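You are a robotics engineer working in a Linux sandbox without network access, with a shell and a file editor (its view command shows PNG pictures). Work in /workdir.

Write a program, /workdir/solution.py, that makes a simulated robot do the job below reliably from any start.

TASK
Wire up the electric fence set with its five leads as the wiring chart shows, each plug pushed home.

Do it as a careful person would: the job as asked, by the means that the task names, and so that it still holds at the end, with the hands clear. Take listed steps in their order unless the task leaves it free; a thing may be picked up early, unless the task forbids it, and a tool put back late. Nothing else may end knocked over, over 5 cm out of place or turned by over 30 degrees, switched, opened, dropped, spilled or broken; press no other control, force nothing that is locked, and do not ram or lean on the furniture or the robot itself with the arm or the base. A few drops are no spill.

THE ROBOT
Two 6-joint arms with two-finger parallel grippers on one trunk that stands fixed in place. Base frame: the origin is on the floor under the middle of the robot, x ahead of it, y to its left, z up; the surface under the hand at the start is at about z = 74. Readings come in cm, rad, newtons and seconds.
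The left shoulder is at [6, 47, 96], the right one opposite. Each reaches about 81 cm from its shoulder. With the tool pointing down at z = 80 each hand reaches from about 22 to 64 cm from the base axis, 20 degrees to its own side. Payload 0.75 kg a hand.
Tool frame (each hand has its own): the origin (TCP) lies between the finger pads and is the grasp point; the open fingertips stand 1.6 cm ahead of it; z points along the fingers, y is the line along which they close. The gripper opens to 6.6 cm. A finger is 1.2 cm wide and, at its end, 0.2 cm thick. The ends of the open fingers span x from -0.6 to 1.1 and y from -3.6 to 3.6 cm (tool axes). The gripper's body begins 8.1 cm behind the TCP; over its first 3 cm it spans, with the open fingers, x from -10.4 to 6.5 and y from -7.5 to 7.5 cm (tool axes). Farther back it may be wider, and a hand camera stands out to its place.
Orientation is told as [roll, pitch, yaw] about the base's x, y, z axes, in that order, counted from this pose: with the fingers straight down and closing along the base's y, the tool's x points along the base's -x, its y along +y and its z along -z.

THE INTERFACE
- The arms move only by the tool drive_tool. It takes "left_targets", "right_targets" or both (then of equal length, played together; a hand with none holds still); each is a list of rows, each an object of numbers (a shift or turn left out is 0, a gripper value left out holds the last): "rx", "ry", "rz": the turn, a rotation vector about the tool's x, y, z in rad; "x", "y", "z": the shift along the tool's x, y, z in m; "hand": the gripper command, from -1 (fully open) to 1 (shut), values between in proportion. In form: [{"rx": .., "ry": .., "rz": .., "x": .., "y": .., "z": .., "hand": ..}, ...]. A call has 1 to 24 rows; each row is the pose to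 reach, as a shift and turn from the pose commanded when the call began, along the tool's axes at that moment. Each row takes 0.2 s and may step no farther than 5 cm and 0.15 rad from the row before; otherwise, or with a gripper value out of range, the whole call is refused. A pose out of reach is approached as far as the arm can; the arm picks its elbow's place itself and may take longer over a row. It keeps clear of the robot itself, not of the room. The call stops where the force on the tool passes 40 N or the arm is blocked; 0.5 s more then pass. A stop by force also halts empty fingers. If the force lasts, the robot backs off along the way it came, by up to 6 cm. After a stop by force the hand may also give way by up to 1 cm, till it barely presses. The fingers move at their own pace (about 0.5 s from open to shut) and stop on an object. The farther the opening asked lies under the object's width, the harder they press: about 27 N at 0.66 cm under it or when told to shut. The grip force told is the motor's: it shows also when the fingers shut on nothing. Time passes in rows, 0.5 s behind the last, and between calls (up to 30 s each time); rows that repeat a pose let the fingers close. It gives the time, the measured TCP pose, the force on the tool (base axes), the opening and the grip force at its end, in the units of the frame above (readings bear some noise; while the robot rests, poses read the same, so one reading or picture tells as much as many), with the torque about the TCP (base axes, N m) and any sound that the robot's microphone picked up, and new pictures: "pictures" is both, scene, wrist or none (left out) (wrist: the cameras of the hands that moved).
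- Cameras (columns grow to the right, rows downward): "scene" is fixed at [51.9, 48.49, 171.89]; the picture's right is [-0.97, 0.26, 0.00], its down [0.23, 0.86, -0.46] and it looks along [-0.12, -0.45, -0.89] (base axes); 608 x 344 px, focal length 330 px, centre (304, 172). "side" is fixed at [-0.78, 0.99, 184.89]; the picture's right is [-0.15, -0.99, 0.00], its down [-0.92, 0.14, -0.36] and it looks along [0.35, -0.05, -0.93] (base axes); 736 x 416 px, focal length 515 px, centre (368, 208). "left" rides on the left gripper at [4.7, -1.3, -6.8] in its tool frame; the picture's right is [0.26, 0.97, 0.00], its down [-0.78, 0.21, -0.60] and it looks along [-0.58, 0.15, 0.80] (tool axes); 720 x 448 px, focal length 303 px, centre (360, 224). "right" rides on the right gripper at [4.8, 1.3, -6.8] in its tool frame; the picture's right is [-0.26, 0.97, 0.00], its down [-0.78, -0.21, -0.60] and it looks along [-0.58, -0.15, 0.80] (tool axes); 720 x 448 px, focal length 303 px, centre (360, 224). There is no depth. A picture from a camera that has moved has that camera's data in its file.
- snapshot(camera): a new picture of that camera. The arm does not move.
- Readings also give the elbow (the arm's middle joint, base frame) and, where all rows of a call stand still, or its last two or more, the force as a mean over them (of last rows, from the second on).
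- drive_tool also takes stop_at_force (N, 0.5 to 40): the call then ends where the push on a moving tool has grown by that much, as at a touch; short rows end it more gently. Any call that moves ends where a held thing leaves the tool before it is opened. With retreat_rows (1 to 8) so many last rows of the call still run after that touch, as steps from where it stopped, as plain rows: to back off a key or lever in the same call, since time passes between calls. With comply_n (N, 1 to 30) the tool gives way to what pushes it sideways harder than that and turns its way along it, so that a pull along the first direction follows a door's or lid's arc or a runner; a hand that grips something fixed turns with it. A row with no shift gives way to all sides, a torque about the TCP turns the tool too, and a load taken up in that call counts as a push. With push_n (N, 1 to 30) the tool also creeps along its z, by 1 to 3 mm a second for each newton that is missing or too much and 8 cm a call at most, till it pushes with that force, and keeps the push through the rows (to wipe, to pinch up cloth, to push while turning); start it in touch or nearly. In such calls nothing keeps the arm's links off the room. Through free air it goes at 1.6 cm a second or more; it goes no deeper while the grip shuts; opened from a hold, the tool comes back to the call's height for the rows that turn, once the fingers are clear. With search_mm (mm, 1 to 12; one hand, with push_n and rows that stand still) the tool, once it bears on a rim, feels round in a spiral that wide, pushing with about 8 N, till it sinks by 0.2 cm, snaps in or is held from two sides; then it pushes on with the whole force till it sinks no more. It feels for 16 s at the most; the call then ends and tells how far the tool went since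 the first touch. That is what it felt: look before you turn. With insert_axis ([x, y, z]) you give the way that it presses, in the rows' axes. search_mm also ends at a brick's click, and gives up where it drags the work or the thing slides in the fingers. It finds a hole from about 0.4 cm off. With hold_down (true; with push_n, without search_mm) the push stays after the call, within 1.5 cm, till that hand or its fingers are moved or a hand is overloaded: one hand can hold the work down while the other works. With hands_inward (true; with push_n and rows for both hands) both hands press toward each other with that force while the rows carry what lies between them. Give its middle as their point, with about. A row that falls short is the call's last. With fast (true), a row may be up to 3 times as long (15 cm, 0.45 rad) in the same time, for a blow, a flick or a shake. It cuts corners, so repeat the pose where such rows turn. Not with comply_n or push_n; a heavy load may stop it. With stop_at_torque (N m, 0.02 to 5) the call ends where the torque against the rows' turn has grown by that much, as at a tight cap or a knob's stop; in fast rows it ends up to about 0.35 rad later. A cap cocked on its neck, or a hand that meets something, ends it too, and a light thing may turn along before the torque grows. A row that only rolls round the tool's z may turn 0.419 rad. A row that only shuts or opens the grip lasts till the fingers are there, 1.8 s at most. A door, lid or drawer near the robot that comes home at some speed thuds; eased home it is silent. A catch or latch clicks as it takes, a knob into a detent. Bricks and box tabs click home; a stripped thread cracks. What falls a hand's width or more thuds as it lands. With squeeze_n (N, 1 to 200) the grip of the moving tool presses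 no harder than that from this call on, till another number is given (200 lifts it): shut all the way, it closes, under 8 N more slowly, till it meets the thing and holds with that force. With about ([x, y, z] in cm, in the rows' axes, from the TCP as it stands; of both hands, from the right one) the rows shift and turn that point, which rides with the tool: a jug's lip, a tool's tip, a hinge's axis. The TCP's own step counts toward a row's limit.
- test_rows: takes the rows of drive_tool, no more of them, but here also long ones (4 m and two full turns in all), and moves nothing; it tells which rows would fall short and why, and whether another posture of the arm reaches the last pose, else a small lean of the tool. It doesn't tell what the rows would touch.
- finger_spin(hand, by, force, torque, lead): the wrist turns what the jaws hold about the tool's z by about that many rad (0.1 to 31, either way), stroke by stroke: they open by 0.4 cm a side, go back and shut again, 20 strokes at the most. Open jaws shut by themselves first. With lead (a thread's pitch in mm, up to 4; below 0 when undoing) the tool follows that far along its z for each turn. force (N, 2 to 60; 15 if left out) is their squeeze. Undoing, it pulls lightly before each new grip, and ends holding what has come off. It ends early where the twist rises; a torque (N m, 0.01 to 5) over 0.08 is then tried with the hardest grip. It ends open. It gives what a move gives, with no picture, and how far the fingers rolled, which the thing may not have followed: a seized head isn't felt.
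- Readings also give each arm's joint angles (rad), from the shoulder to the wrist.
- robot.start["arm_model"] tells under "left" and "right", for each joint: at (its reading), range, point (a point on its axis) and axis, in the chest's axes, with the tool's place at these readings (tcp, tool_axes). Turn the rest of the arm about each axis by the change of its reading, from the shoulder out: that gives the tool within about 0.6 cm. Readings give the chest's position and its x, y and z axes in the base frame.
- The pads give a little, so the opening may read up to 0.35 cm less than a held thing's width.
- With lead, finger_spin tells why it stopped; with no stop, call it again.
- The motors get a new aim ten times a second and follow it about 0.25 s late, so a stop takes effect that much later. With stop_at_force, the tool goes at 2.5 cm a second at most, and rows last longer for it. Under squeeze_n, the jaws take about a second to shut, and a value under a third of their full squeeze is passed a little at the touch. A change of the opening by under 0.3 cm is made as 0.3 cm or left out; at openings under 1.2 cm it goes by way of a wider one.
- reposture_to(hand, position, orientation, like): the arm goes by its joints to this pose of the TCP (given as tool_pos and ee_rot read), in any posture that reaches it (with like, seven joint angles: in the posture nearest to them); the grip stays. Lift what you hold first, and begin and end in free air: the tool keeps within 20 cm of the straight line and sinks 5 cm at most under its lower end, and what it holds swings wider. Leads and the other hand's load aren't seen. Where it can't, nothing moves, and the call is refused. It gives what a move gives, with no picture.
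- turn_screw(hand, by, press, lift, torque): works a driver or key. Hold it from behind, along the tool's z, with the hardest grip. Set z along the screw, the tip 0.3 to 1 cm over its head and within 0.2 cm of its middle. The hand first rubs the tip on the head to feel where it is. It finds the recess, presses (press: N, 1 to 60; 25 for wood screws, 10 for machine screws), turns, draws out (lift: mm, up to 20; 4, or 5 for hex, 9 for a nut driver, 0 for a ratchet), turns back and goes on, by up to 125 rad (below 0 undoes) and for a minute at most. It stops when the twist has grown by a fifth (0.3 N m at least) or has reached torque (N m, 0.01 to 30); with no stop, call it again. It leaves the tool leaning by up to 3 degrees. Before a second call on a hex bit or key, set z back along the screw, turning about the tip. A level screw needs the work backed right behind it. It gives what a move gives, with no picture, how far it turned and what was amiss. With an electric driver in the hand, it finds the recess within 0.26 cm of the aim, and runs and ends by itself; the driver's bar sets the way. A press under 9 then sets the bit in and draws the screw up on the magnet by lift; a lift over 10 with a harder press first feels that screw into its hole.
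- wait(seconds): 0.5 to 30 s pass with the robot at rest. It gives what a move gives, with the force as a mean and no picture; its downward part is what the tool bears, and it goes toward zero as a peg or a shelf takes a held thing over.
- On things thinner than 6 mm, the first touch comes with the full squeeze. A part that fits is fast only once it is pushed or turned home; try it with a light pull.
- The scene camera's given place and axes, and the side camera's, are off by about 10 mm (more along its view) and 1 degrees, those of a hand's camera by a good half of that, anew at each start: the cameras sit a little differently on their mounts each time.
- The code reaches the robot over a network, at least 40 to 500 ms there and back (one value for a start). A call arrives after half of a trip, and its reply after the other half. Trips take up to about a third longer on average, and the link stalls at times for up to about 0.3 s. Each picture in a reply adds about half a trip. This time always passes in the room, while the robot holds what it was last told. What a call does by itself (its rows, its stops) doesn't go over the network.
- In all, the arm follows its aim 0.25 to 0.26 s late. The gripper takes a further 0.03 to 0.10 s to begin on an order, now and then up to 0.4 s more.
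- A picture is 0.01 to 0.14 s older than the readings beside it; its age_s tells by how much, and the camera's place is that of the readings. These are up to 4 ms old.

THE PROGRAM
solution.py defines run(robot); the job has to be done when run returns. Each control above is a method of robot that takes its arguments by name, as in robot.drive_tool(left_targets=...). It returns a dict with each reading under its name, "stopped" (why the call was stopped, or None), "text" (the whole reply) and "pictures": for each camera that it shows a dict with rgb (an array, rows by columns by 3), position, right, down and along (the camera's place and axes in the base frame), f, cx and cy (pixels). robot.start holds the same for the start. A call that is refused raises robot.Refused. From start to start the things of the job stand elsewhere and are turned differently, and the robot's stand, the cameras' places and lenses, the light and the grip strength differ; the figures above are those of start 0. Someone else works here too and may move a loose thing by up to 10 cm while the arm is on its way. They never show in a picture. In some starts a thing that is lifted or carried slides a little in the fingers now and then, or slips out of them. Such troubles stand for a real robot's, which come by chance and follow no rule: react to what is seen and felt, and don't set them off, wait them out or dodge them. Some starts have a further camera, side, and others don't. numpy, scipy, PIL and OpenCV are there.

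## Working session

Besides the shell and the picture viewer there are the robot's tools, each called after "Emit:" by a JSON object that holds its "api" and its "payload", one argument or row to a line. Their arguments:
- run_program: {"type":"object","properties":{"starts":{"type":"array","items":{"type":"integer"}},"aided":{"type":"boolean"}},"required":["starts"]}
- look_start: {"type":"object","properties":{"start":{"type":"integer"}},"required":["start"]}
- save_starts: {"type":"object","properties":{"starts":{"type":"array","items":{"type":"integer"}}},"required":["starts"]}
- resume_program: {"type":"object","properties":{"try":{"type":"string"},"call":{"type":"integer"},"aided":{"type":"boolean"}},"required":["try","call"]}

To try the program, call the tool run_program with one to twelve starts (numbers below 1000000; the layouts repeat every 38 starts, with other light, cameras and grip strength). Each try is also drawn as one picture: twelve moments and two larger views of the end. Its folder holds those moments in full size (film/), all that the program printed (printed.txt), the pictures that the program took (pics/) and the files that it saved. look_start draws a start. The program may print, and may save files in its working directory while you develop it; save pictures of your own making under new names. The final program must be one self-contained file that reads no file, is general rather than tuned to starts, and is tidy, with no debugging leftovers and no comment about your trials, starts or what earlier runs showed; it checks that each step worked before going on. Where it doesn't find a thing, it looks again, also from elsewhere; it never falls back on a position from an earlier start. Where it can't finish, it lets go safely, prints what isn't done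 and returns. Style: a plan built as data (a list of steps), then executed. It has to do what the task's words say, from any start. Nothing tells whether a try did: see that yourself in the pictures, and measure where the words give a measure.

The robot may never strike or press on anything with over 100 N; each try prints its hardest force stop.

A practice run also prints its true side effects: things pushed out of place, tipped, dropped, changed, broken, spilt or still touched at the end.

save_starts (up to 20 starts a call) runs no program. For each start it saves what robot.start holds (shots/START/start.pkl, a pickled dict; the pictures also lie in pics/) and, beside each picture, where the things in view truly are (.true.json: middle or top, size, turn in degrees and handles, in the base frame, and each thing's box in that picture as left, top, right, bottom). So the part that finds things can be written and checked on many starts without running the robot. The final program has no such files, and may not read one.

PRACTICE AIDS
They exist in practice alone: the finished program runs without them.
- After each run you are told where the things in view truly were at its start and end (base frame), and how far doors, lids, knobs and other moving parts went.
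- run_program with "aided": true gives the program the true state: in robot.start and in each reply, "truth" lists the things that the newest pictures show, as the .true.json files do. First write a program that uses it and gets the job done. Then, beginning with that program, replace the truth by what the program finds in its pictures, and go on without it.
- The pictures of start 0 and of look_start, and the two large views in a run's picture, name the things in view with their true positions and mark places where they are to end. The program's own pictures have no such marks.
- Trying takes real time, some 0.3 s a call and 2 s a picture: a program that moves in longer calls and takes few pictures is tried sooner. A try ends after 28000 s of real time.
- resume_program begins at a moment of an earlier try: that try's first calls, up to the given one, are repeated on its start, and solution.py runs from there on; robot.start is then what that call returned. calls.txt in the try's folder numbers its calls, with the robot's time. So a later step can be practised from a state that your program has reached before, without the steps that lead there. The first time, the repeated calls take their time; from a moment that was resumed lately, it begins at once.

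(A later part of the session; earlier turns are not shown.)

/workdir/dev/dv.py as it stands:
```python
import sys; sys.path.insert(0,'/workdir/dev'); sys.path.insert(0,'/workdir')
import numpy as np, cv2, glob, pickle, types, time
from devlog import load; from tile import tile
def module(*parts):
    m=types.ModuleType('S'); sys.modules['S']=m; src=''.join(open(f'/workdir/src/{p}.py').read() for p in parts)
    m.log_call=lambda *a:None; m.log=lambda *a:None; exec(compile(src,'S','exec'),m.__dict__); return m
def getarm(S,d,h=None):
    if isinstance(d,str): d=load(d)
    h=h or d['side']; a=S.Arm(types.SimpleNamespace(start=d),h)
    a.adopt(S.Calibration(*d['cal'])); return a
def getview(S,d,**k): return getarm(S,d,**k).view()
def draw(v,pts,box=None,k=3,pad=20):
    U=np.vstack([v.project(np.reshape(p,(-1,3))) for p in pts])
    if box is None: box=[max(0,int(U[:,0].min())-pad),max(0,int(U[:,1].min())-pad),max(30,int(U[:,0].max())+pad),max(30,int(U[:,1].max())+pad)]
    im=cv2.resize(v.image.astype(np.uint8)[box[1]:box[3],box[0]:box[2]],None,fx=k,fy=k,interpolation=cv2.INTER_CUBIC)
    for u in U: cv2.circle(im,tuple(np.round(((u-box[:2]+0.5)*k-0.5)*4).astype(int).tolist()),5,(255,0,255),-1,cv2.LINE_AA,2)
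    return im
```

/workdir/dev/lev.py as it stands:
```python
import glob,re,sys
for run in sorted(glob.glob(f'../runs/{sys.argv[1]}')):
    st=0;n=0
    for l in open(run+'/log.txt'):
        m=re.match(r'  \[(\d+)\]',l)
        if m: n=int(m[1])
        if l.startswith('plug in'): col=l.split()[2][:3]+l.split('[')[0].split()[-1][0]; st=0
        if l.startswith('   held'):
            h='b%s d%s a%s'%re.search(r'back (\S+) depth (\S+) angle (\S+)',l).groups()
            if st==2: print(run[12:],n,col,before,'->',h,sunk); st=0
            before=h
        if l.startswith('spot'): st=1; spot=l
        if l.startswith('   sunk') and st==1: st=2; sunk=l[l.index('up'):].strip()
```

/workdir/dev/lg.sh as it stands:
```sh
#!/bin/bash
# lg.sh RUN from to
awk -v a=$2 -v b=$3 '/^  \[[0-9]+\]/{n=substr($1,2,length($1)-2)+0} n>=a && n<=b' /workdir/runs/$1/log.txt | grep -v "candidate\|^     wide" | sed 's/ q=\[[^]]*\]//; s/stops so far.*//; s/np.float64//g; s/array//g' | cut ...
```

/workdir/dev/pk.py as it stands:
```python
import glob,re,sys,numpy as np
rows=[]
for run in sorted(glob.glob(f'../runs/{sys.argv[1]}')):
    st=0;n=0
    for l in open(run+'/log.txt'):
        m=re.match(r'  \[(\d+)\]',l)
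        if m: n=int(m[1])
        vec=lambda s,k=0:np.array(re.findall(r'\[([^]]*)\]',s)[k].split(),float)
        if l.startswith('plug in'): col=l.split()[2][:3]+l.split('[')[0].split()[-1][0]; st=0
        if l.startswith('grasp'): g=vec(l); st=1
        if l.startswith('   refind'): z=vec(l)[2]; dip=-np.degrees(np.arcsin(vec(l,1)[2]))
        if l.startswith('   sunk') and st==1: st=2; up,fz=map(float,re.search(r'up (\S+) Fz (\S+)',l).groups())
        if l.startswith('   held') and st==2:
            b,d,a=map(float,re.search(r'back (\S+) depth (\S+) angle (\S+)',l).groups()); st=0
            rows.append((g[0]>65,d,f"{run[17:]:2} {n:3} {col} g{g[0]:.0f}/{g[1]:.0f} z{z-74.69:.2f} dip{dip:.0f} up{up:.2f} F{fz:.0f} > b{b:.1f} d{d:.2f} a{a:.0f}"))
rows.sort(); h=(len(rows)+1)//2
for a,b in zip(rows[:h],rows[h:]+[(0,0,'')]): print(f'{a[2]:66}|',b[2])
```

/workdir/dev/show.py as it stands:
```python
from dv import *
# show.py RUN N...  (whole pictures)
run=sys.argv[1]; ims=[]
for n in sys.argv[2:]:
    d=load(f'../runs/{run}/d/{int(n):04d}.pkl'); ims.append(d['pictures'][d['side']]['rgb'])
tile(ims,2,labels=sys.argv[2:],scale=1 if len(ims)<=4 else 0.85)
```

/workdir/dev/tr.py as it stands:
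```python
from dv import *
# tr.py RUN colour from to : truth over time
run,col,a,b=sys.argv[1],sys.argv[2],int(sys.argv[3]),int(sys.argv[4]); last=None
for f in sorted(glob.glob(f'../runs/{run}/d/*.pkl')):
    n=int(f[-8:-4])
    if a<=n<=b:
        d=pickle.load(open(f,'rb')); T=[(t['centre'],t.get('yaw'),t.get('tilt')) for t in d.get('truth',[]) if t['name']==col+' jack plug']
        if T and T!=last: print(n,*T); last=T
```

View /workdir/dev/t.png

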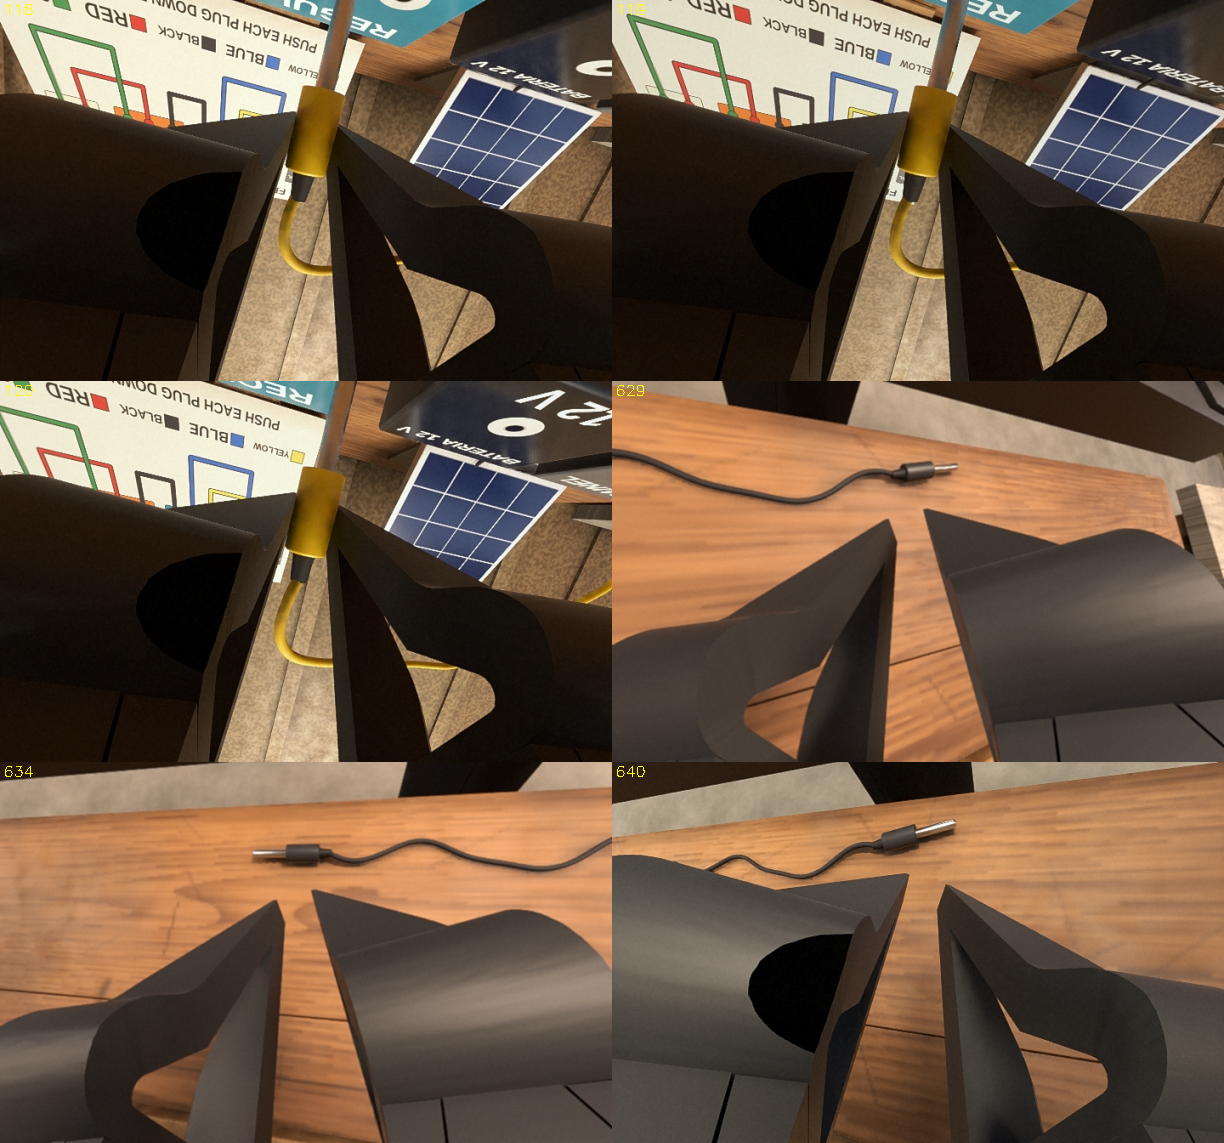

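```bash
cd /workdir; dev/lg.sh 037_start6 384 441 170 | grep -v "^  \[.*n=1 .*w=1.33 *$" | cut -c1-150 | head -120
```

```text
  [384] t=694 r n=4 p=[ 40.94 -31.05  77.4 ] e=[0.11 0.02 0.54] F=[-4  0  3] w=2.77 PIC  
   refind [ 40.99 -30.27  74.69] [-0.06  1.    0.01] moved [-0.01  0.01  0.  ] 0.74 2
  [385] t=697 r n=3 p=[ 41.05 -31.13  76.43] e=[0.16 0.1  0.74] F=[-3  0  6] w=2.74   
  [386] t=698 r n=1 p=[ 41.09 -31.1   76.39] e=[0.69 0.31 0.99] F=[2 2 8] w=2.74   
  [387] t=699 r n=1 p=[ 41.1  -31.09  76.37] e=[0.68 0.3  1.01] F=[ 3  4 11] w=2.7   
   sunk, miss [ 0.46  0.21 -0.61] up 0.75 Fz 10.7
  [388] t=700 r n=1 p=[ 41.11 -31.09  76.36] e=[ 0.01 -0.   -0.01] F=[0 1 5] w=2.74   
  [389] t=702 r n=4 p=[ 41.04 -31.17  76.32] e=[-0.06 -0.08 -0.05] F=[0 0 3] w=1.22   
  [390] t=704 r n=4 p=[ 40.51 -31.43  79.23] e=[-0.39 -0.29 -1.11] F=[ 4  1 -4] w=1.22   
  [391] t=705 r n=1 p=[ 40.49 -31.44  79.24] e=[ 0.14 -0.12 -0.51] F=[ 3  1 -4] w=1.22 PIC  
   held [0.99 0.04 2.6 ] back 0.85 depth 2.17 angle 59.8 skew 1.1 tip [3.57 0.1  4.1 ] 0.69
spot [ 38.87 -34.44  74.69] [0.17 0.98 0.  ] cost 2.5
  [392] t=708 r n=5 p=[ 38.11 -39.07  78.5 ] e=[0.72 0.04 0.68] F=[1 0 0] w=1.22   
  [393] t=710 r n=2 p=[ 38.02 -39.11  78.47] e=[ 0.55 -0.12  0.57] F=[1 0 2] w=1.25   
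  [394] t=712 r n=5 p=[ 38.61 -36.86  76.41] e=[ 0.13 -0.19  0.51] F=[-3 -1  2] w=1.25   
  [395] t=713 r n=2 p=[ 38.77 -36.71  76.17] e=[ 0.3  -0.03  1.07] F=[-7 -5 16] w=1.25   
   sunk, miss [ 0.78  0.3  -0.85] up 1.15 Fz 16.3
  [396] t=714 r n=1 p=[ 38.89 -36.62  76.17] e=[ 0.12  0.09 -0.  ] F=[0 0 6] w=1.25   
  [397] t=716 r n=3 p=[ 38.9  -36.61  76.18] e=[0.13 0.1  0.01] F=[ 0 -1  4] w=1.18   
  [398] t=717 r n=4 p=[ 38.65 -36.62  79.25] e=[-0.15  0.02 -0.92] F=[ 3  0 -4] w=1.18   
  [399] t=718 r n=1 p=[ 38.62 -36.61  79.27] e=[ 0.05  0.06 -0.47] F=[ 4  0 -4] w=1.18 PIC  
   held [0.87 0.02 2.72] back 0.79 depth 2.23 angle 51.4 skew 0.6 tip [3.2  0.05 4.58] 0.68
spot [ 41.87 -36.61  74.69] [0.5  0.87 0.  ] cost 2.8
  [400] t=721 r n=4 p=[ 39.45 -40.53  78.46] e=[-0.05  0.42 -0.4 ] F=[ 3  0 -4] w=1.18   
  [401] t=723 r n=2 p=[ 39.48 -40.62  78.48] e=[-0.01  0.07 -0.42] F=[ 3  1 -3] w=1.25   
  [402] t=725 r n=5 p=[ 40.76 -38.69  76.21] e=[ 0.06 -0.11  0.33] F=[-4 -1  4] w=1.25   
  [403] t=726 r n=1 p=[ 40.88 -38.66  76.19] e=[ 0.89 -0.13  1.33] F=[-2 -2 14] w=1.25   
   sunk, miss [ 0.78  0.17 -0.88] up 1.17 Fz 13.6
  [404] t=727 r n=1 p=[ 40.9  -38.63  76.19] e=[ 0.02  0.03 -0.  ] F=[-1 -1  8] w=1.25   
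  [405] t=729 r n=3 p=[ 40.89 -38.62  76.2 ] e=[0.01 0.04 0.01] F=[-2  0  5] w=1.18   
  [406] t=730 r n=4 p=[ 40.69 -38.63  79.48] e=[-0.12 -0.01 -0.72] F=[ 4  0 -4] w=1.18   
  [407] t=732 r n=1 p=[ 40.68 -38.63  79.54] e=[ 0.06  0.04 -0.44] F=[ 3  0 -4] w=1.18 PIC  
   held [0.87 0.01 2.72] back 0.79 depth 2.23 angle 51.4 skew 0.3 tip [3.2  0.02 4.59] 0.66
  [408] t=733 r n=1 p=[ 40.63 -38.54  79.57] e=[-0.05  0.09  0.03] F=[-1 -1  0] w=1.18   
  [409] t=735 r n=4 p=[ 40.71 -38.53  83.06] e=[-0.43  0.09 -0.83] F=[ 0  0 -4] w=1.18   
spot [ 38.87 -38.53  74.69] [0.17 0.98 0.  ] cost 2.6
  [410] t=737 r n=4 p=[ 37.96 -43.09  78.25] e=[-0.01  0.24  0.26] F=[-4  1  2] w=1.18   
  [411] t=739 r n=2 p=[ 37.96 -43.09  78.15] e=[0.06 0.06 0.33] F=[-4  2  2] w=1.25   
  [412] t=740 r n=5 p=[ 38.12 -40.93  76.21] e=[ 0.31 -0.31  0.46] F=[ 0 -1  3] w=1.25   
  [413] t=742 r n=2 p=[ 38.8  -40.74  75.91] e=[0.32 0.02 0.8 ] F=[-7 -1 10] w=1.33   
   sunk, miss [ 0.66  0.32 -0.61] up 0.89 Fz 9.9
  [415] t=746 r n=3 p=[ 38.85 -40.72  75.92] e=[0.05 0.02 0.01] F=[ 1  0 -2] w=2.81   
  [416] t=748 r n=4 p=[ 38.38 -42.68  80.2 ] e=[-0.01 -0.05 -0.51] F=[ 4  1 -3] w=2.81   
TROUBLE in the step 'plug in one end of the green lead': the green plug does not sit well in the fingers.
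  [417] t=753 r n=20 p=[ 33.58 -45.11 104.11] e=[ 0.07  0.05 -0.65] F=[ 0  0 -3] w=1.33 PIC  
found green [(([ 38.03, -39.33,  74.76]), ([-0.22,  0.98,  0.01]), (0.8))] expected [([ 41.32, -29.95,  74.67])]
   truth [('gre', [37.5, -38.3, 74.7], -169.0, 90), ('gre', [50.0, -52.5, 80.5], 108.0, 0)]
plug in green ELETRIFICADOR TERRA right [ 38.03 -39.33  74.76]
  [418] t=757 r n=13 p=[ 30.84 -47.86  83.67] e=[0.18 0.1  0.43] F=[ 2 -1  3] w=1.33 PIC  
   size up [ 38.31 -39.06  74.6 ] [-0.2   0.98  0.02] -> [-0.22  0.97  0.04] planes 0.78
   sized [ 38.22 -39.12  74.69] [-0.22  0.97  0.03] 0.49
   truth [('gre', [37.5, -38.3, 74.7], -169.0, 90), ('gre', [50.0, -52.5, 80.5], 108.0, 0)]
grasp [ 60. -10.] cost 2.8
  [419] t=762 r n=17 p=[ 38.27 -42.2   80.11] e=[ 0.07 -0.23  0.47] F=[-4  0  2] w=2.81 PIC  
   refind [ 38.04 -39.43  74.69] [-0.17  0.98  0.01] moved [-0.19 -0.32  0.  ] 0.66 2
  [420] t=765 r n=4 p=[ 37.59 -40.45  77.33] e=[ 0.51 -0.16  0.51] F=[2 0 2] w=2.81 PIC  
   refind [ 37.99 -39.47  74.69] [-0.17  0.98  0.  ] moved [-0.05 -0.04  0.  ] 0.69 2
  [421] t=767 r n=2 p=[ 38.25 -40.19  76.66] e=[0.36 0.17 0.83] F=[-3  2  6] w=2.81   
  [422] t=768 r n=1 p=[ 38.19 -40.26  76.6 ] e=[0.75 0.08 0.86] F=[ 5  3 14] w=2.77   
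   sunk, miss [ 0.48  0.4  -0.65] up 0.81 Fz 14.1
  [423] t=770 r n=1 p=[ 38.17 -40.3   76.61] e=[-0.02 -0.04  0.01] F=[-2  3  9] w=2.77   
  [424] t=772 r n=4 p=[ 38.3  -40.41  76.87] e=[ 0.11 -0.15  0.27] F=[-1  0  7] w=0.0   
  [425] t=774 r n=3 p=[ 38.34 -40.41  76.9 ] e=[ 0.15 -0.15  0.3 ] F=[-1  0  0] w=2.81   
  [426] t=775 r n=1 p=[ 38.3  -40.43  76.86] e=[-0.04 -0.02 -0.04] F=[4 2 3] w=2.74   
  [427] t=777 r n=3 p=[ 38.27 -40.46  76.85] e=[-0.07 -0.05 -0.05] F=[3 2 2] w=2.77   
  [428] t=778 r n=4 p=[ 37.7  -42.3   81.11] e=[-0.83 -0.09 -1.  ] F=[ 0  0 -4] w=2.81   
TROUBLE in the step 'plug in one end of the green lead': the fingers did not close on the green plug alone.
  [429] t=783 r n=17 p=[ 33.91 -45.31 104.42] e=[ 0.4  -0.14 -0.35] F=[ 0 -1 -4] w=1.29 PIC  
found green [(([ 37.94, -39.33,  74.57]), ([-0.33,  0.94,  0.02]), (0.88))] expected [([ 38.03, -39.33,  74.76])]
   truth [('gre', [37.3, -38.4, 74.7], -162.0, 90), ('gre', [50.0, -52.5, 80.5], 108.0, 0)]
plug in green ELETRIFICADOR TERRA right [ 37.94 -39.33  74.57]
  [430] t=787 r n=12 p=[ 30.58 -45.84  84.78] e=[0.31 0.14 0.41] F=[ 0 -1  3] w=1.29 PIC  
   size up [ 38.28 -39.11  74.42] [-0.33  0.94  0.03] -> [-0.34  0.94  0.04] planes 0.81
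   sized [ 38.   -39.26  74.69] [-0.34  0.94  0.04] 0.57
   truth [('gre', [37.3, -38.4, 74.7], -162.0, 90), ('gre', [50.0, -52.5, 80.5], 108.0, 0)]
grasp [ 60. -10.] cost 2.9
  [431] t=793 r n=17 p=[ 38.35 -42.34  80.03] e=[ 0.14 -0.31  0.34] F=[-4  0  2] w=2.81 PIC  
   refind [ 37.9  -39.49  74.69] [-0.29  0.96  0.01] moved [-0.1  -0.23  0.  ] 0.69 2
  [432] t=795 r n=4 p=[ 37.54 -40.45  77.34] e=[ 0.48 -0.07  0.52] F=[ 1 -1  2] w=2.81 PIC  
   refind [ 37.84 -39.51  74.69] [-0.29  0.96  0.01] moved [-0.06 -0.01  0.  ] 0.77 2
  [433] t=797 r n=2 p=[ 38.01 -40.27  76.66] e=[0.14 0.13 0.83] F=[-4  2  7] w=2.77   
  [434] t=798 r n=1 p=[ 38.06 -40.28  76.62] e=[0.75 0.12 0.86] F=[ 0  4 12] w=2.77   
   sunk, miss [ 0.52  0.33 -0.67] up 0.84 Fz 12.4
  [435] t=800 r n=1 p=[ 38.03 -40.38  76.63] e=[-0.03 -0.1   0.01] F=[1 2 6] w=2.74   
  [436] t=802 r n=4 p=[ 38.15 -40.41  76.87] e=[ 0.09 -0.13  0.25] F=[0 1 6] w=0.0   
  [437] t=804 r n=3 p=[ 38.11 -40.5   76.88] e=[ 0.05 -0.22  0.26] F=[0 0 0] w=2.81   
  [438] t=806 r n=1 p=[ 38.1  -40.55  76.87] e=[-0.01 -0.05 -0.01] F=[0 3 2] w=2.77   
  [439] t=807 r n=3 p=[ 38.1  -40.61  76.86] e=[-0.01 -0.11 -0.02] F=[-1  2  2] w=2.77   
  [440] t=809 r n=4 p=[ 38.06 -42.56  81.16] e=[-0.51 -0.16 -0.95] F=[ 0  2 -5] w=2.81   
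TROUBLE in the step 'plug in one end of the green lead': the fingers did not close on the green plug alone.
  [441] t=813 r n=16 p=[ 31.11 -46.7  104.87] e=[-0.19  0.09 -0.47] F=[ 0 -1 -3] w=1.29 PIC  
found red [(([ 35.72, -40.53,  74.73]), ([-0.87,  0.49, -0.07]), (0.9)), (([ 36.38, -68.84,  74.58]), ([-0.65, -0.76,  0.02]), (0.89))] expected [([ 3
   truth [('red', [34.4, -40.0, 74.7], 60.0, 90), ('red', [35.6, -69.6, 74.7], -38.0, 90)]
plug in red ELETRIFICADOR CERCA right [ 35.72 -40.53  74.73]
```

```bash
cd /workdir/dev; python show.py 037_start6 381 384 391 417 420 432
```

```text
(no output)
```

View /workdir/dev/t.png

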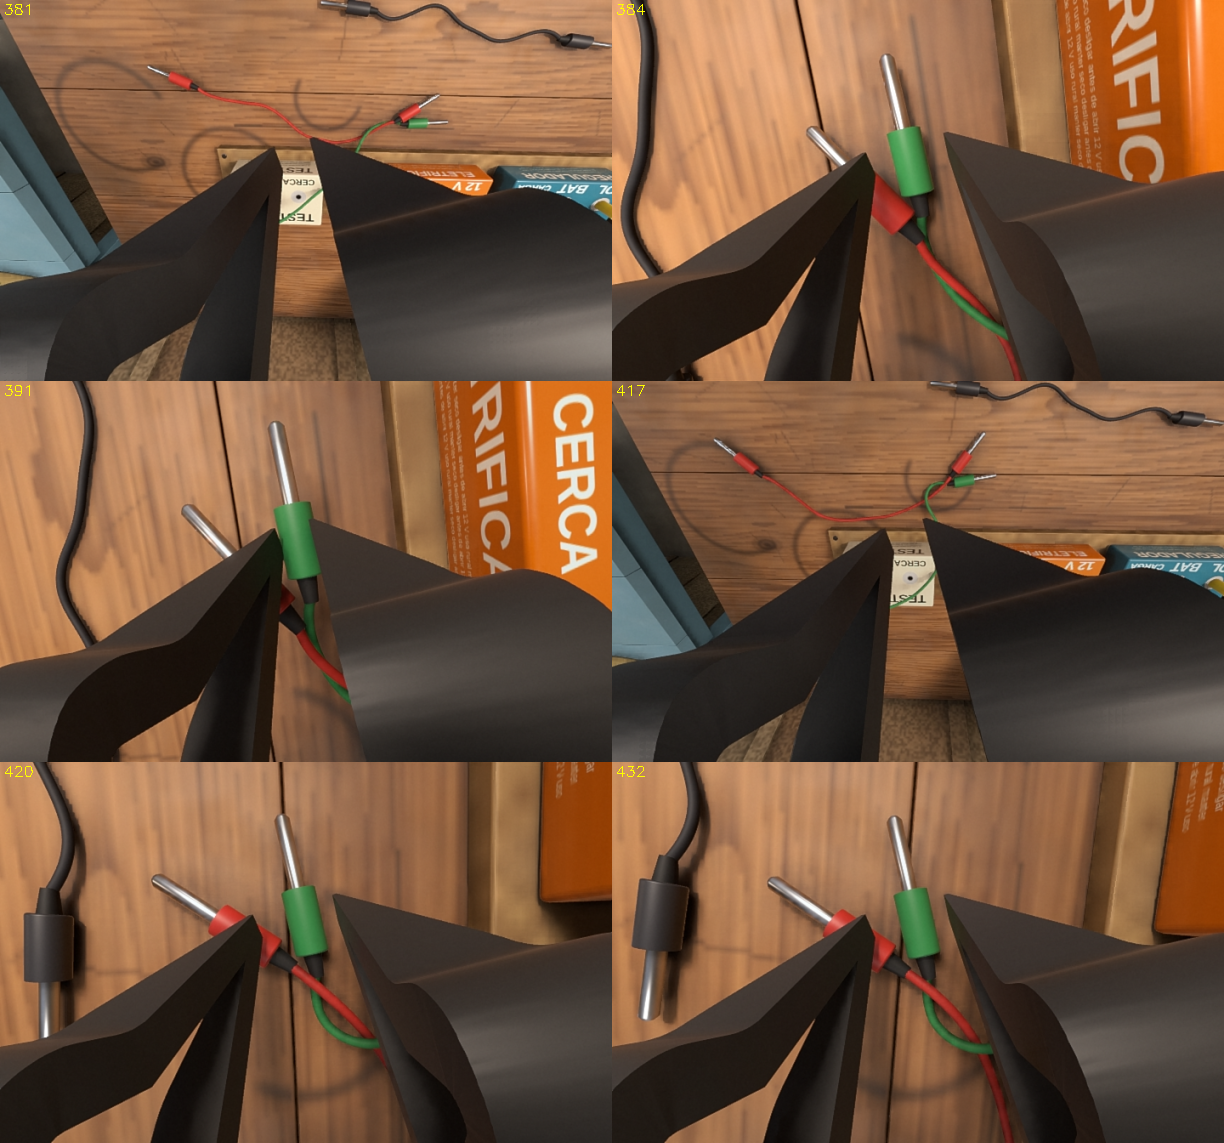

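```bash
cd /workdir; grep -c "" runs/*/log.txt | awk -F: '$2>300' | tr '\n' ' '; echo; grep "left the tool\|thud" runs/0[1-4]*/log.txt | sed 's/ q=\[[^]]*\]//' | cut -c1-190; grep -h "has shifted\|no longer where\|fallen" runs/0[2-4]*/log.txt | sort | uniq -c
```

```text
runs/021_start0/log.txt:490 runs/021_start2/log.txt:464 runs/022_start0/log.txt:1681 runs/022_start2/log.txt:1837 runs/024_start0/log.txt:1546 runs/024_start2/log.txt:1374 runs/024_start35/log.txt:1039 runs/024_start7/log.txt:1297 runs/029_start12/log.txt:1857 runs/029_start2/log.txt:1616 runs/029_start20/log.txt:1578 runs/029_start27/log.txt:1854 runs/029_start4/log.txt:2217 runs/029_start5/log.txt:1630 runs/029_start7/log.txt:1518 runs/029_start9/log.txt:2776 runs/037_start0/log.txt:1368 runs/037_start12/log.txt:1373 runs/037_start15/log.txt:1573 runs/037_start20/log.txt:1457 runs/037_start23/log.txt:1322 runs/037_start3/log.txt:1533 runs/037_start30/log.txt:1426 runs/037_start4/log.txt:1633 runs/037_start6/log.txt:1711 runs/037_start9/log.txt:1344 
runs/015_start0/log.txt:[22] t=57.5 real=2.8 left n=2 cmd=[45.06 29.46 76.26] err=[ 2.44 -2.16  5.24] rot=[-3.05 -7.47 -1.4 ] F=[-6.9, 2.8, 8.4] w=0.0 g=20.5 stop=stopped in row 1 (left hand
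runs/015_start0/log.txt:      ['stopped in row 1 (left hand): the held thing left the tool; the commanded pose is now the measured one']
runs/022_start0/log.txt:  [654] t=962 r n=3 p=[ 27.76 -39.39  86.26] e=[-0.03  0.    0.17] F=[ 5  1 -3] w=2.77   heard: thud
runs/022_start2/log.txt:  [254] t=373 r n=1 p=[ 47.49 -25.88  85.13] e=[0.25 0.17 0.47] F=[0 0 2] w=0.0  stopped in row 1 (right hand): the held thing left the tool; the commanded pose is no
runs/022_start2/log.txt:TROUBLE the right arm stopped: stopped in row 1 (right hand): the held thing left the tool; the commanded pose is now the measured one
runs/029_start20/log.txt:  [271] t=565 r n=5 p=[ 33.66 -39.91  76.47] e=[0.64 0.7  0.7 ] F=[-2  1  4] w=0.0  stopped in row 5 (right hand): the held thing left the tool; the commanded pose i
runs/029_start20/log.txt:TROUBLE in the step 'plug in one end of the red lead': the right arm stopped: stopped in row 5 (right hand): the held thing left the tool; the commanded pose is now 
runs/037_start0/log.txt:  [433] t=586 l n=2 p=[47.42  6.36 81.83] e=[-0.62 -0.03 -0.69] F=[-3  3  4] w=0.0  stopped in row 2 (left hand): the held thing left the tool; the commanded pose is 
runs/037_start3/log.txt:  [728] t=933 r n=2 p=[47.74  0.92 81.78] e=[0.98 2.06 6.01] F=[-1 -2  3] w=0.0  stopped in row 2 (right hand): the held thing left the tool; the commanded pose is no
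runs/037_start4/log.txt:  [560] t=764 r n=1 p=[ 47.47 -19.69  81.85] e=[-0.04  0.04  0.03] F=[-2 -2  4] w=0.0  stopped in row 1 (right hand): the held thing left the tool; the commanded pose
      1 TROUBLE in the step 'plug in one end of the blue lead': the blue plug is no longer where it lay.
      3 TROUBLE in the step 'plug in one end of the blue lead': the plug has shifted in the fingers.
      4 TROUBLE in the step 'plug in one end of the green lead': the green plug is no longer where it lay.
      3 TROUBLE in the step 'plug in one end of the green lead': the plug has shifted in the fingers.
      1 TROUBLE in the step 'plug in one end of the red lead': the red plug is no longer where it lay.
      8 TROUBLE the black plug is no longer where it lay
      2 TROUBLE the blue plug is no longer where it lay
      3 TROUBLE the green plug is no longer where it lay
      3 TROUBLE the red plug is no longer where it lay
```

```bash
cd /workdir; for r in 037_start30:640:667 037_start4:262:285 037_start6:110:134 037_start6:460:487; do IFS=: read a b c <<< $r; echo == $r; dev/lg.sh $a $b $c 170 | grep -v "^  \[" | cut -c1-150; done; cd dev; python lev.py '037*' | tail -50
```

```text
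== 037_start30:640:667
   sunk, miss [ 0.22 -0.14 -0.31] up 0.38 Fz 11.2
   held [1.89 0.01 2.04] back 1.87 depth 1.14 angle 61.3 skew 0.4 tip [4.51 0.02 3.48] 0.62
spot [40.26 -9.75 74.69] [ 0.77 -0.64  0.  ] cost 3.5
   sunk, miss [ 0.27 -0.21 -0.27] up 0.38 Fz 9.6
TROUBLE in the step 'plug in one end of the black lead': the black plug does not sit well in the fingers.
== 037_start4:262:285
   held [ 1.77 -0.03  1.51] back 1.61 depth 0.99 angle 71.1 skew -0.4 tip [ 4.6  -0.05  2.48] 0.67
spot [ 38.26 -45.41  74.69] [ 0.17 -0.98  0.  ] cost 2.9
   sunk, miss [ 0.28  0.05 -0.29] up 0.40 Fz 11.5
   held [ 1.74 -0.03  1.57] back 1.58 depth 1.04 angle 70.4 skew -0.4 tip [ 4.56 -0.06  2.57] 0.54
spot [ 38.26 -46.21  74.69] [ 0.17 -0.98  0.  ] cost 2.3
   sunk, miss [ 0.31  0.03 -0.23] up 0.37 Fz 14.1
TROUBLE in the step 'plug in one end of the green lead': the green plug does not sit well in the fingers.
== 037_start6:110:134
   held [ 1.22 -0.01  2.68] back 1.24 depth 1.91 angle 51.7 skew -0.8 tip [ 3.57 -0.05  4.54] 0.74
spot [40.84 12.48 74.69] [0.5  0.87 0.  ] cost 4.3
   sunk, miss [ 0.48  0.18 -0.55] up 0.73 Fz 10.9
   held [ 1.31 -0.    2.58] back 1.35 depth 1.75 angle 52.1 skew -0.5 tip [ 3.67 -0.03  4.42] 0.81
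spot [40.84 16.14 74.69] [0.5  0.87 0.  ] cost 3.2
   sunk, miss [ 0.56 -0.    0.01] up 0.35 Fz 9.6
TROUBLE in the step 'plug in one end of the yellow lead': the yellow plug does not sit well in the fingers.
== 037_start6:460:487
   sunk, miss [ 0.42  0.04 -0.33] up 0.52 Fz 9.8
   held [ 1.53 -0.02  1.44] back 1.38 depth 0.93 angle 68.4 skew -0.5 tip [ 4.31 -0.05  2.54] 0.86
spot [ 32.92 -43.13  74.69] [0.17 0.98 0.  ] cost 1.8
   sunk, miss [ 0.32  0.11 -0.31] up 0.44 Fz 16.7
   held [ 1.53 -0.02  1.43] back 1.38 depth 0.92 angle 68.3 skew -0.4 tip [ 4.31 -0.04  2.54] 0.86
spot [ 32.92 -45.51  74.69] [0.17 0.98 0.  ] cost 1.7
   sunk, miss [ 0.25  0.23 -0.39] up 0.46 Fz 10.1
TROUBLE in the step 'plug in one end of the red lead': the red plug does not sit well in the fingers.
found red [(([ 33.36, -46.79,  74.63]), ([0.2 , 0.98, 0.03]), (0.91)), (([ 38.24, -79.3 ,  74.5 ]), ([ 0.35, -0.94,  0.03]), (0.68))] expected [([ 35.
   truth [('red', [33.1, -45.9, 74.9], -9.0, 96), ('red', [38.5, -80.2, 74.7], 20.0, 90)]
plug in red TESTE CERCA right [ 38.24 -79.3   74.5 ]
start20 681 blur b1.42 d0.87 a72.0 -> b1.38 d0.89 a66.2 up 0.46 Fz 9.6
start20 695 blur b1.38 d0.89 a66.2 -> b1.37 d0.90 a66.3 up 0.40 Fz 10.4
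start23 38 grer b1.13 d1.56 a80.0 -> b1.53 d0.97 a63.2 up 0.36 Fz 12.0
start23 124 grer b1.64 d1.25 a91.9 -> b1.74 d1.01 a59.5 up 0.45 Fz 13.9
start23 240 yell b1.27 d1.59 a62.7 -> b1.28 d1.60 a51.4 up 0.64 Fz 10.6
start23 250 yell b1.28 d1.60 a51.4 -> b1.29 d1.62 a51.5 up 0.60 Fz 10.6
start23 359 redr b1.32 d1.29 a86.7 -> b1.47 d1.06 a63.8 up 0.50 Fz 10.3
start23 488 blul b1.47 d1.25 a82.1 -> b1.58 d1.09 a65.6 up 0.41 Fz 11.6
start23 499 blul b1.58 d1.09 a65.6 -> b1.61 d1.05 a64.3 up 0.43 Fz 10.4
start23 570 blal b1.46 d1.05 a81.1 -> b1.50 d0.97 a66.4 up 0.47 Fz 10.6
start23 582 blal b1.50 d0.97 a66.4 -> b1.54 d0.91 a66.8 up 0.49 Fz 9.9
start3 116 yell b1.34 d1.40 a85.9 -> b1.47 d1.19 a53.1 up 0.31 Fz 10.7
start3 254 grer b1.16 d1.66 a60.8 -> b1.20 d1.61 a51.9 up 0.58 Fz 10.2
start3 263 grer b1.20 d1.61 a51.9 -> b1.20 d1.62 a52.0 up 0.55 Fz 10.4
start3 396 redr b1.26 d1.34 a76.6 -> b1.46 d1.05 a59.5 up 0.31 Fz 13.9
start3 693 blur b1.25 d1.59 a94.1 -> b1.31 d1.54 a51.2 up 0.43 Fz 10.8
start3 783 blul b1.38 d1.33 a77.9 -> b1.51 d1.08 a55.5 up 0.28 Fz 10.8
start30 96 yell b1.13 d1.43 a83.0 -> b1.28 d1.21 a52.5 up 0.27 Fz 12.4
start30 202 grer b1.10 d1.22 a86.5 -> b1.30 d0.98 a60.4 up 0.45 Fz 10.4
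start30 389 redr b1.35 d1.40 a83.8 -> b1.59 d1.05 a58.4 up 0.42 Fz 12.7
start30 489 blul b1.20 d1.34 a83.4 -> b1.32 d1.18 a57.1 up 0.28 Fz 10.2
start30 638 blar b1.84 d1.18 a64.8 -> b1.87 d1.15 a61.5 up 0.39 Fz 12.3
start30 653 blar b1.87 d1.15 a61.5 -> b1.87 d1.14 a61.3 up 0.38 Fz 11.2
start4 110 yell b1.28 d1.54 a60.9 -> b1.28 d1.62 a51.4 up 0.65 Fz 11.7
start4 122 yell b1.28 d1.62 a51.4 -> b1.28 d1.62 a51.6 up 0.63 Fz 10.8
start4 263 grer b1.53 d1.04 a101.5 -> b1.61 d0.99 a71.1 up 0.39 Fz 12.9
start4 273 grer b1.61 d0.99 a71.1 -> b1.58 d1.04 a70.4 up 0.40 Fz 11.5
start4 466 blul b1.44 d1.38 a84.1 -> b1.57 d1.20 a57.2 up 0.41 Fz 12.9
start4 734 blar b1.42 d1.25 a83.2 -> b1.55 d1.06 a64.3 up 0.39 Fz 10.6
start4 823 blar b1.42 d1.58 a60.9 -> b1.48 d1.58 a51.1 up 0.48 Fz 10.6
start4 837 blar b1.48 d1.58 a51.1 -> b1.54 d1.44 a51.9 up 0.39 Fz 10.8
start6 113 yell b1.27 d1.76 a88.6 -> b1.24 d1.91 a51.7 up 0.83 Fz 9.6
start6 124 yell b1.24 d1.91 a51.7 -> b1.35 d1.75 a52.1 up 0.73 Fz 10.9
start6 160 yell b1.35 d1.28 a83.5 -> b1.51 d1.03 a59.0 up 0.37 Fz 10.6
start6 272 blur b1.10 d1.26 a84.9 -> b1.25 d1.00 a60.6 up 0.15 Fz 13.1
start6 399 grer b0.85 d2.17 a59.8 -> b0.79 d2.23 a51.4 up 1.15 Fz 16.3
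start6 407 grer b0.79 d2.23 a51.4 -> b0.79 d2.23 a51.4 up 1.17 Fz 13.6
start6 464 redr b1.31 d1.04 a82.7 -> b1.38 d0.93 a68.4 up 0.52 Fz 9.8
start6 475 redr b1.38 d0.93 a68.4 -> b1.38 d0.92 a68.3 up 0.44 Fz 16.7
start6 556 redr b1.18 d1.73 a81.6 -> b1.11 d1.89 a52.1 up 0.91 Fz 11.3
start6 564 redr b1.11 d1.89 a52.1 -> b1.67 d0.99 a39.3 up 0.84 Fz 10.8
start6 648 blar b1.19 d1.55 a55.9 -> b1.20 d1.53 a51.0 up 0.40 Fz 10.8
start6 817 grer b1.41 d1.07 a92.4 -> b1.48 d0.95 a66.4 up 0.42 Fz 13.9
start6 828 grer b1.48 d0.95 a66.4 -> b1.48 d0.95 a66.4 up 0.42 Fz 13.0
start9 118 grer b1.42 d1.10 a91.9 -> b1.50 d0.96 a64.4 up 0.33 Fz 11.3
start9 250 yell b1.40 d1.28 a79.8 -> b1.61 d0.99 a59.9 up 0.32 Fz 11.6
start9 368 redr b1.35 d1.38 a85.9 -> b1.53 d1.07 a58.6 up 0.32 Fz 10.1
start9 537 blul b1.28 d1.60 a85.7 -> b1.62 d1.29 a51.1 up 0.29 Fz 11.8
start9 672 blar b2.14 d0.88 a57.9 -> b2.19 d0.82 a49.7 up 0.41 Fz 13.7
start9 686 blar b2.19 d0.82 a49.7 -> b2.19 d0.81 a51.3 up 0.45 Fz 10.6
```

```bash
cd /workdir; grep "^loose\|^found" runs/037_start6/log.txt | sed 's/np.float64//g; s/array//g' | cut -c1-200 | head -14; cd dev; python tr.py 037_start6 red 1 420 | head; python tr.py 037_start6 green 1 390 | head -20; python pk.py '037*' | tail -110 | awk '{print}' | cut -c1-120 | head -60
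```

```text
loose yellow [(([43.62, 24.17, 74.62]), (0.96)), (([40.77, -9.09, 74.63]), (0.88))]
loose blue [(([35.7 , 25.16, 74.67]), (0.96)), (([36.25, -8.31, 74.68]), (0.93))]
loose black [(([ 27.77, -39.92,  74.56]), (0.99)), (([ 30.95, -13.71,  74.69]), (0.92))]
loose red [(([ 35.15, -28.94,  74.7 ]), (1.13)), (([ 35.03, -62.67,  74.52]), (0.98))]
loose green [(([ 29.87, -57.52,  74.67]), (1.03)), (([ 41.31, -26.67,  74.49]), (0.92))]
found yellow [(([43.69, 24.21, 74.51]), ([ 0.11,  0.99, -0.05]), (0.91)), (([40.78, -9.28, 74.52]), ([-0.09, -1.  ,  0.01]), (0.79))] expected [([43.62, 24.17, 74.62]), ([40.77, -9.09, 74.63])]
found yellow [(([43.49, 21.37, 74.37]), ([-0.41,  0.9 ,  0.13]), (0.79))] expected []
found yellow [(([40.16, 16.68, 74.2 ]), ([-0.24,  0.97,  0.08]), (1.07))] expected [([43.49, 21.37, 74.37])]
found blue [(([35.27, 24.69, 74.52]), ([-0.01,  1.  , -0.03]), (1.01)), (([36.07, -8.38, 74.56]), ([ 0.05, -1.  ,  0.04]), (0.88))] expected [([35.7 , 25.16, 74.67]), ([36.25, -8.31, 74.68])]
found blue [(([ 36.13, -12.69,  74.37]), ([-0.85, -0.53, -0.04]), (1.05))] expected []
found green [(([ 29.96, -57.45,  74.61]), ([-0.33, -0.94, -0.03]), (1.01)), (([ 41.32, -26.67,  74.69]), ([0.16, 0.99, 0.02]), (0.9))] expected [([ 29.87, -57.52,  74.67]), ([ 41.31, -26.67,  74.49])]
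found green [(([ 41.32, -29.95,  74.67]), ([-0.03,  1.  ,  0.03]), (0.73))] expected []
found green [(([ 38.03, -39.33,  74.76]), ([-0.22,  0.98,  0.01]), (0.8))] expected [([ 41.32, -29.95,  74.67])]
found green [(([ 37.94, -39.33,  74.57]), ([-0.33,  0.94,  0.02]), (0.88))] expected [([ 38.03, -39.33,  74.76])]
1 ([34.8, -27.9, 74.7], 178.0, 90) ([34.9, -63.4, 74.7], -180.0, 90)
322 ([38.5, -30.2, 74.7], -152.0, 84) ([35.5, -63.4, 74.7], 158.0, 90)
323 ([38.5, -30.2, 74.7], -150.0, 84) ([35.5, -63.4, 74.7], 158.0, 90)
324 ([38.8, -30.7, 74.7], -144.0, 84) ([35.4, -63.4, 74.7], 158.0, 90)
339 ([38.8, -30.7, 74.7], -144.0, 87) ([35.3, -63.3, 74.7], 157.0, 90)
358 ([38.6, -30.7, 74.7], -143.0, 87) ([35.2, -63.3, 74.7], 157.0, 90)
381 ([38.6, -30.6, 74.7], -144.0, 87) ([35.2, -63.3, 74.7], 157.0, 90)
391 ([38.0, -31.0, 77.4], -144.0, 85) ([35.3, -63.3, 74.7], 156.0, 90)
399 ([34.5, -36.6, 75.7], -152.0, 62) ([34.8, -65.9, 74.7], 136.0, 90)
407 ([35.8, -37.8, 76.1], -161.0, 63) ([34.7, -67.2, 74.7], 131.0, 90)
1 ([41.0, -25.6, 74.7], 172.0, 90) ([29.4, -58.4, 74.7], 161.0, 90)
320 ([41.0, -25.7, 74.7], 169.0, 90) ([29.3, -58.5, 78.4], 161.0, 90)
322 ([40.5, -28.7, 74.7], -177.0, 90) ([46.0, -50.9, 85.0], 109.0, 1)
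323 ([40.5, -28.7, 74.7], -178.0, 90) ([48.1, -51.4, 84.4], 109.0, 1)
324 ([40.7, -29.1, 74.7], -172.0, 90) ([49.9, -52.5, 83.9], 109.0, 1)
339 ([40.6, -29.1, 74.7], -173.0, 90) ([49.9, -52.5, 82.1], 109.0, 2)
358 ([40.6, -29.0, 74.7], -176.0, 90) ([49.9, -52.5, 81.6], 108.0, 1)
363 ([40.6, -29.0, 74.7], -176.0, 90) ([50.0, -52.5, 81.6], 108.0, 0)
381 ([40.6, -29.0, 74.7], -176.0, 90) ([50.0, -52.5, 80.5], 108.0, 1)
20 519 blar g55/15 z0.90 dip19 up-0.03 F1 > b1.3 d0.81 a51        | 4   99 yell g60/-22 z0.27 dip9 up0.04 F10 > b1.3 d1.
9  661 blar g55/5 z1.47 dip28 up-0.06 F1 > b2.1 d0.88 a58         | 6  637 blar g55/5 z0.00 dip1 up0.03 F3 > b1.2 d1.55 
12 654 blar g55/10 z1.41 dip27 up-0.01 F3 > b1.4 d0.98 a54        | 4  809 blar g60/30 z0.65 dip15 up0.26 F12 > b1.4 d1.
23 628 blar g60/0 z0.57 dip14 up-0.15 F2 > b1.4 d0.98 a59         | 23 228 yell g60/-22 z0.29 dip10 up0.03 F2 > b1.3 d1.
0  577 blar g55/10 z1.11 dip22 up0.03 F1 > b1.6 d1.13 a54         | 15  29 yell g55/-5 z0.00 dip-1 up0.04 F9 > b1.3 d1.6
30 539 blar g55/0 z0.00 dip-1 up-0.08 F4 > b1.4 d1.13 a55         | 15 517 blul g55/10 z0.00 dip-1 up0.05 F11 > b1.2 d1.
15 253 grer g55/0 z0.00 dip-0 up0.04 F9 > b1.3 d1.14 a55          | 3  245 grer g60/22 z0.20 dip9 up0.04 F2 > b1.2 d1.66
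30 303 redr g55/5 z0.00 dip-1 up0.05 F9 > b1.3 d1.16 a56          | 15 664 blar g60/-10 z0.00 dip-1 up0.04 F2 > b1.2 d1.
0  628 redr g55/0 z0.00 dip1 up0.03 F9 > b1.3 d1.18 a56           | 6  391 grer g60/-5 z0.00 dip-1 up0.75 F11 > b0.8 d2.
30 626 blar g60/0 z0.44 dip12 up-0.06 F3 > b1.8 d1.18 a65         | 20 667 blur g80/5 z0.25 dip9 up-0.02 F2 > b1.4 d0.87
23 410 blul g60/-5 z0.00 dip-1 up0.15 F11 > b1.1 d1.19 a60        | 4  252 grer g100/0 z0.10 dip7 up0.00 F4 > b1.5 d1.04
12 351 redr g55/45 z1.26 dip24 up0.02 F2 > b1.4 d1.20 a57         | 6  454 redr g80/0 z0.00 dip2 up-0.01 F4 > b1.3 d1.04
4   27 yell g60/5 z0.00 dip1 up0.01 F4 > b1.5 d1.20 a61           | 23 555 blal g80/0 z0.00 dip1 up-0.08 F8 > b1.5 d1.05
6  726 blar g60/15 z1.21 dip24 up-0.03 F1 > b1.3 d1.20 a60        | 15  92 yell g80/0 z0.12 dip7 up-0.09 F3 > b1.4 d1.06
6  210 blul g55/0 z0.00 dip-1 up-0.02 F2 > b1.4 d1.21 a55         | 6  806 grer g90/-22 z0.46 dip12 up-0.03 F1 > b1.4 d1
6  320 grer g55/0 z0.00 dip1 up-0.01 F6 > b1.4 d1.21 a55          | 0   26 blul g80/0 z0.00 dip1 up0.04 F4 > b1.4 d1.08 
20  27 yell g60/-5 z0.00 dip1 up0.07 F11 > b1.5 d1.22 a60         | 9  107 grer g90/-10 z0.20 dip9 up-0.00 F5 > b1.4 d1.
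20 328 redr g55/5 z0.00 dip1 up0.11 F11 > b1.3 d1.22 a56          | 0  679 redr g80/0 z0.00 dip3 up-0.03 F2 > b1.3 d1.13
20 597 blul g55/0 z0.00 dip0 up0.05 F13 > b1.5 d1.22 a56          | 12 545 blul g80/0 z0.28 dip10 up-0.08 F2 > b1.4 d1.1
15 383 redr g55/0 z0.00 dip1 up0.02 F2 > b1.4 d1.23 a56           | 30 191 grer g80/0 z0.30 dip10 up-0.06 F3 > b1.1 d1.2
3  477 blar g55/0 z0.00 dip-2 up-0.04 F2 > b1.4 d1.23 a54         | 12 264 grer g90/-15 z0.14 dip7 up-0.05 F3 > b1.4 d1.
0  396 yell g60/5 z0.00 dip0 up0.04 F8 > b1.4 d1.24 a60           | 20 103 yelr g90/15 z0.20 dip9 up0.03 F2 > b1.4 d1.25
9  164 yell g60/-5 z0.00 dip-1 up0.05 F7 > b1.4 d1.24 a60         | 23 113 grer g90/-15 z0.23 dip9 up0.05 F3 > b1.6 d1.2
9  299 redr g55/0 z0.00 dip-1 up0.03 F3 > b1.4 d1.24 a56          | 23 477 blul g80/0 z0.18 dip8 up0.00 F2 > b1.5 d1.25 
9  447 blul g55/0 z0.00 dip-1 up-0.01 F2 > b1.2 d1.24 a56         | 4  721 blar g80/0 z0.21 dip9 up-0.03 F2 > b1.4 d1.25
0  191 grer g60/5 z0.00 dip2 up0.08 F10 > b1.4 d1.25 a63          | 20 380 redr g80/0 z0.34 dip10 up0.02 F3 > b1.3 d1.26
23 184 yell g60/5 z0.00 dip-1 up0.11 F14 > b1.3 d1.25 a60         | 6  256 blur g80/0 z0.22 dip9 up-0.22 F0 > b1.1 d1.26
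4  523 redr g55/5 z0.00 dip1 up0.01 F6 > b1.4 d1.25 a56           | 15 145 yell g80/0 z0.00 dip-0 up-0.07 F2 > b1.1 d1.2
0  144 blul g55/10 z0.31 dip10 up-0.04 F1 > b1.4 d1.26 a58        | 15 431 redr g80/0 z0.28 dip10 up-0.12 F1 > b1.2 d1.2
23 295 redr g55/5 z0.00 dip0 up0.12 F10 > b1.2 d1.26 a56          | 6  146 yell g80/-5 z0.00 dip-0 up0.02 F2 > b1.4 d1.2
12  28 yell g60/5 z0.00 dip1 up0.02 F8 > b1.3 d1.27 a60           | 9  235 yell g80/15 z0.20 dip9 up0.03 F2 > b1.4 d1.28
3  311 redr g55/5 z0.00 dip0 up0.04 F3 > b1.5 d1.28 a56           | 23 348 redr g80/0 z0.30 dip10 up-0.03 F2 > b1.3 d1.2
30 679 blar g60/5 z0.00 dip1 up0.01 F11 > b1.5 d1.28 a63          | 15 302 grer g90/-5 z0.20 dip9 up0.02 F2 > b1.5 d1.30
4  377 blul g55/0 z0.00 dip4 up-0.01 F3 > b1.3 d1.30 a59          | 15 758 blal g90/0 z0.14 dip7 up0.02 F3 > b1.4 d1.31 
30 146 grer g60/-5 z0.00 dip-1 up0.04 F8 > b1.1 d1.31 a61         | 3  770 blul g80/0 z0.00 dip-2 up0.01 F2 > b1.4 d1.33
6   28 yell g60/10 z0.00 dip-0 up-0.00 F2 > b1.2 d1.31 a62        | 3  384 redr g80/0 z0.32 dip10 up-0.07 F2 > b1.3 d1.3
12 188 grer g60/5 z0.00 dip0 up0.02 F3 > b1.4 d1.32 a60           | 30 477 blul g80/0 z0.28 dip10 up-0.02 F2 > b1.2 d1.3
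12 611 blar g60/10 z0.00 dip-0 up0.18 F10 > b1.2 d1.32 a60        | 12 102 yell g80/-15 z0.30 dip10 up0.05 F3 > b1.5 d1.
3   27 yell g60/5 z0.00 dip-0 up0.04 F4 > b1.2 d1.32 a61          | 4  454 blul g80/0 z0.32 dip10 up0.03 F1 > b1.4 d1.38
12 463 blul g55/-5 z0.00 dip1 up-0.00 F7 > b1.3 d1.33 a57         | 9  356 redr g80/10 z0.00 dip3 up0.04 F4 > b1.4 d1.38
20 441 blar g55/5 z0.00 dip1 up0.02 F4 > b1.4 d1.33 a55           | 0  285 grer g80/-15 z0.31 dip10 up0.04 F2 > b1.3 d1.
4  299 grer g60/5 z0.00 dip1 up0.05 F9 > b1.4 d1.34 a61           | 0  471 yell g80/-22 z0.39 dip11 up0.03 F3 > b1.3 d1.
9   29 grer g60/5 z0.00 dip-1 up-0.02 F3 > b1.4 d1.34 a60         | 3  105 yell g80/-15 z0.36 dip11 up0.03 F2 > b1.3 d1.
30  32 yell g60/5 z0.00 dip-0 up0.10 F11 > b1.2 d1.35 a60         | 30 377 redr g80/15 z0.40 dip12 up-0.04 F3 > b1.4 d1.
9  609 blar g55/5 z0.00 dip1 up0.27 F10 > b1.1 d1.35 a56          | 12 399 redr g120/-5 z0.40 dip4 up-0.08 F3 > b1.4 d1.
0  530 blar g55/5 z0.00 dip0 up-0.01 F3 > b1.3 d1.36 a55          | 20 266 grer g90/-10 z0.45 dip12 up-0.01 F2 > b1.4 d1
20 190 grer g55/5 z0.00 dip-0 up0.23 F12 > b1.3 d1.36 a55         | 30  83 yell g80/-15 z0.29 dip10 up0.02 F2 > b1.1 d1.
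3  568 blar g60/0 z0.00 dip-2 up-0.11 F2 > b1.3 d1.36 a60         | 15 571 blul g80/0 z0.20 dip9 up0.02 F3 > b1.1 d1.45 
30 437 blul g55/-5 z0.00 dip2 up0.10 F11 > b1.1 d1.36 a57         | 23  27 grer g80/0 z0.00 dip-1 up0.00 F3 > b1.1 d1.56
4  174 grer g60/-5 z0.00 dip-0 up0.03 F5 > b1.4 d1.38 a61         | 3  679 blur g90/-15 z0.00 dip0 up0.00 F2 > b1.2 d1.5
4  641 redr g60/5 z0.00 dip0 up0.04 F4 > b1.2 d1.40 a61           | 9  521 blul g80/0 z0.20 dip9 up-0.02 F2 > b1.3 d1.60
6  499 redr g55/-5 z0.00 dip1 up-0.06 F5 > b1.2 d1.44 a56         | 6  548 redr g80/0 z0.00 dip1 up0.76 F11 > b1.2 d1.73
3  169 grer g55/-5 z0.00 dip-1 up0.04 F3 > b1.2 d1.45 a56         | 6  101 yell g80/-30 z0.46 dip12 up0.04 F4 > b1.3 d1.
```

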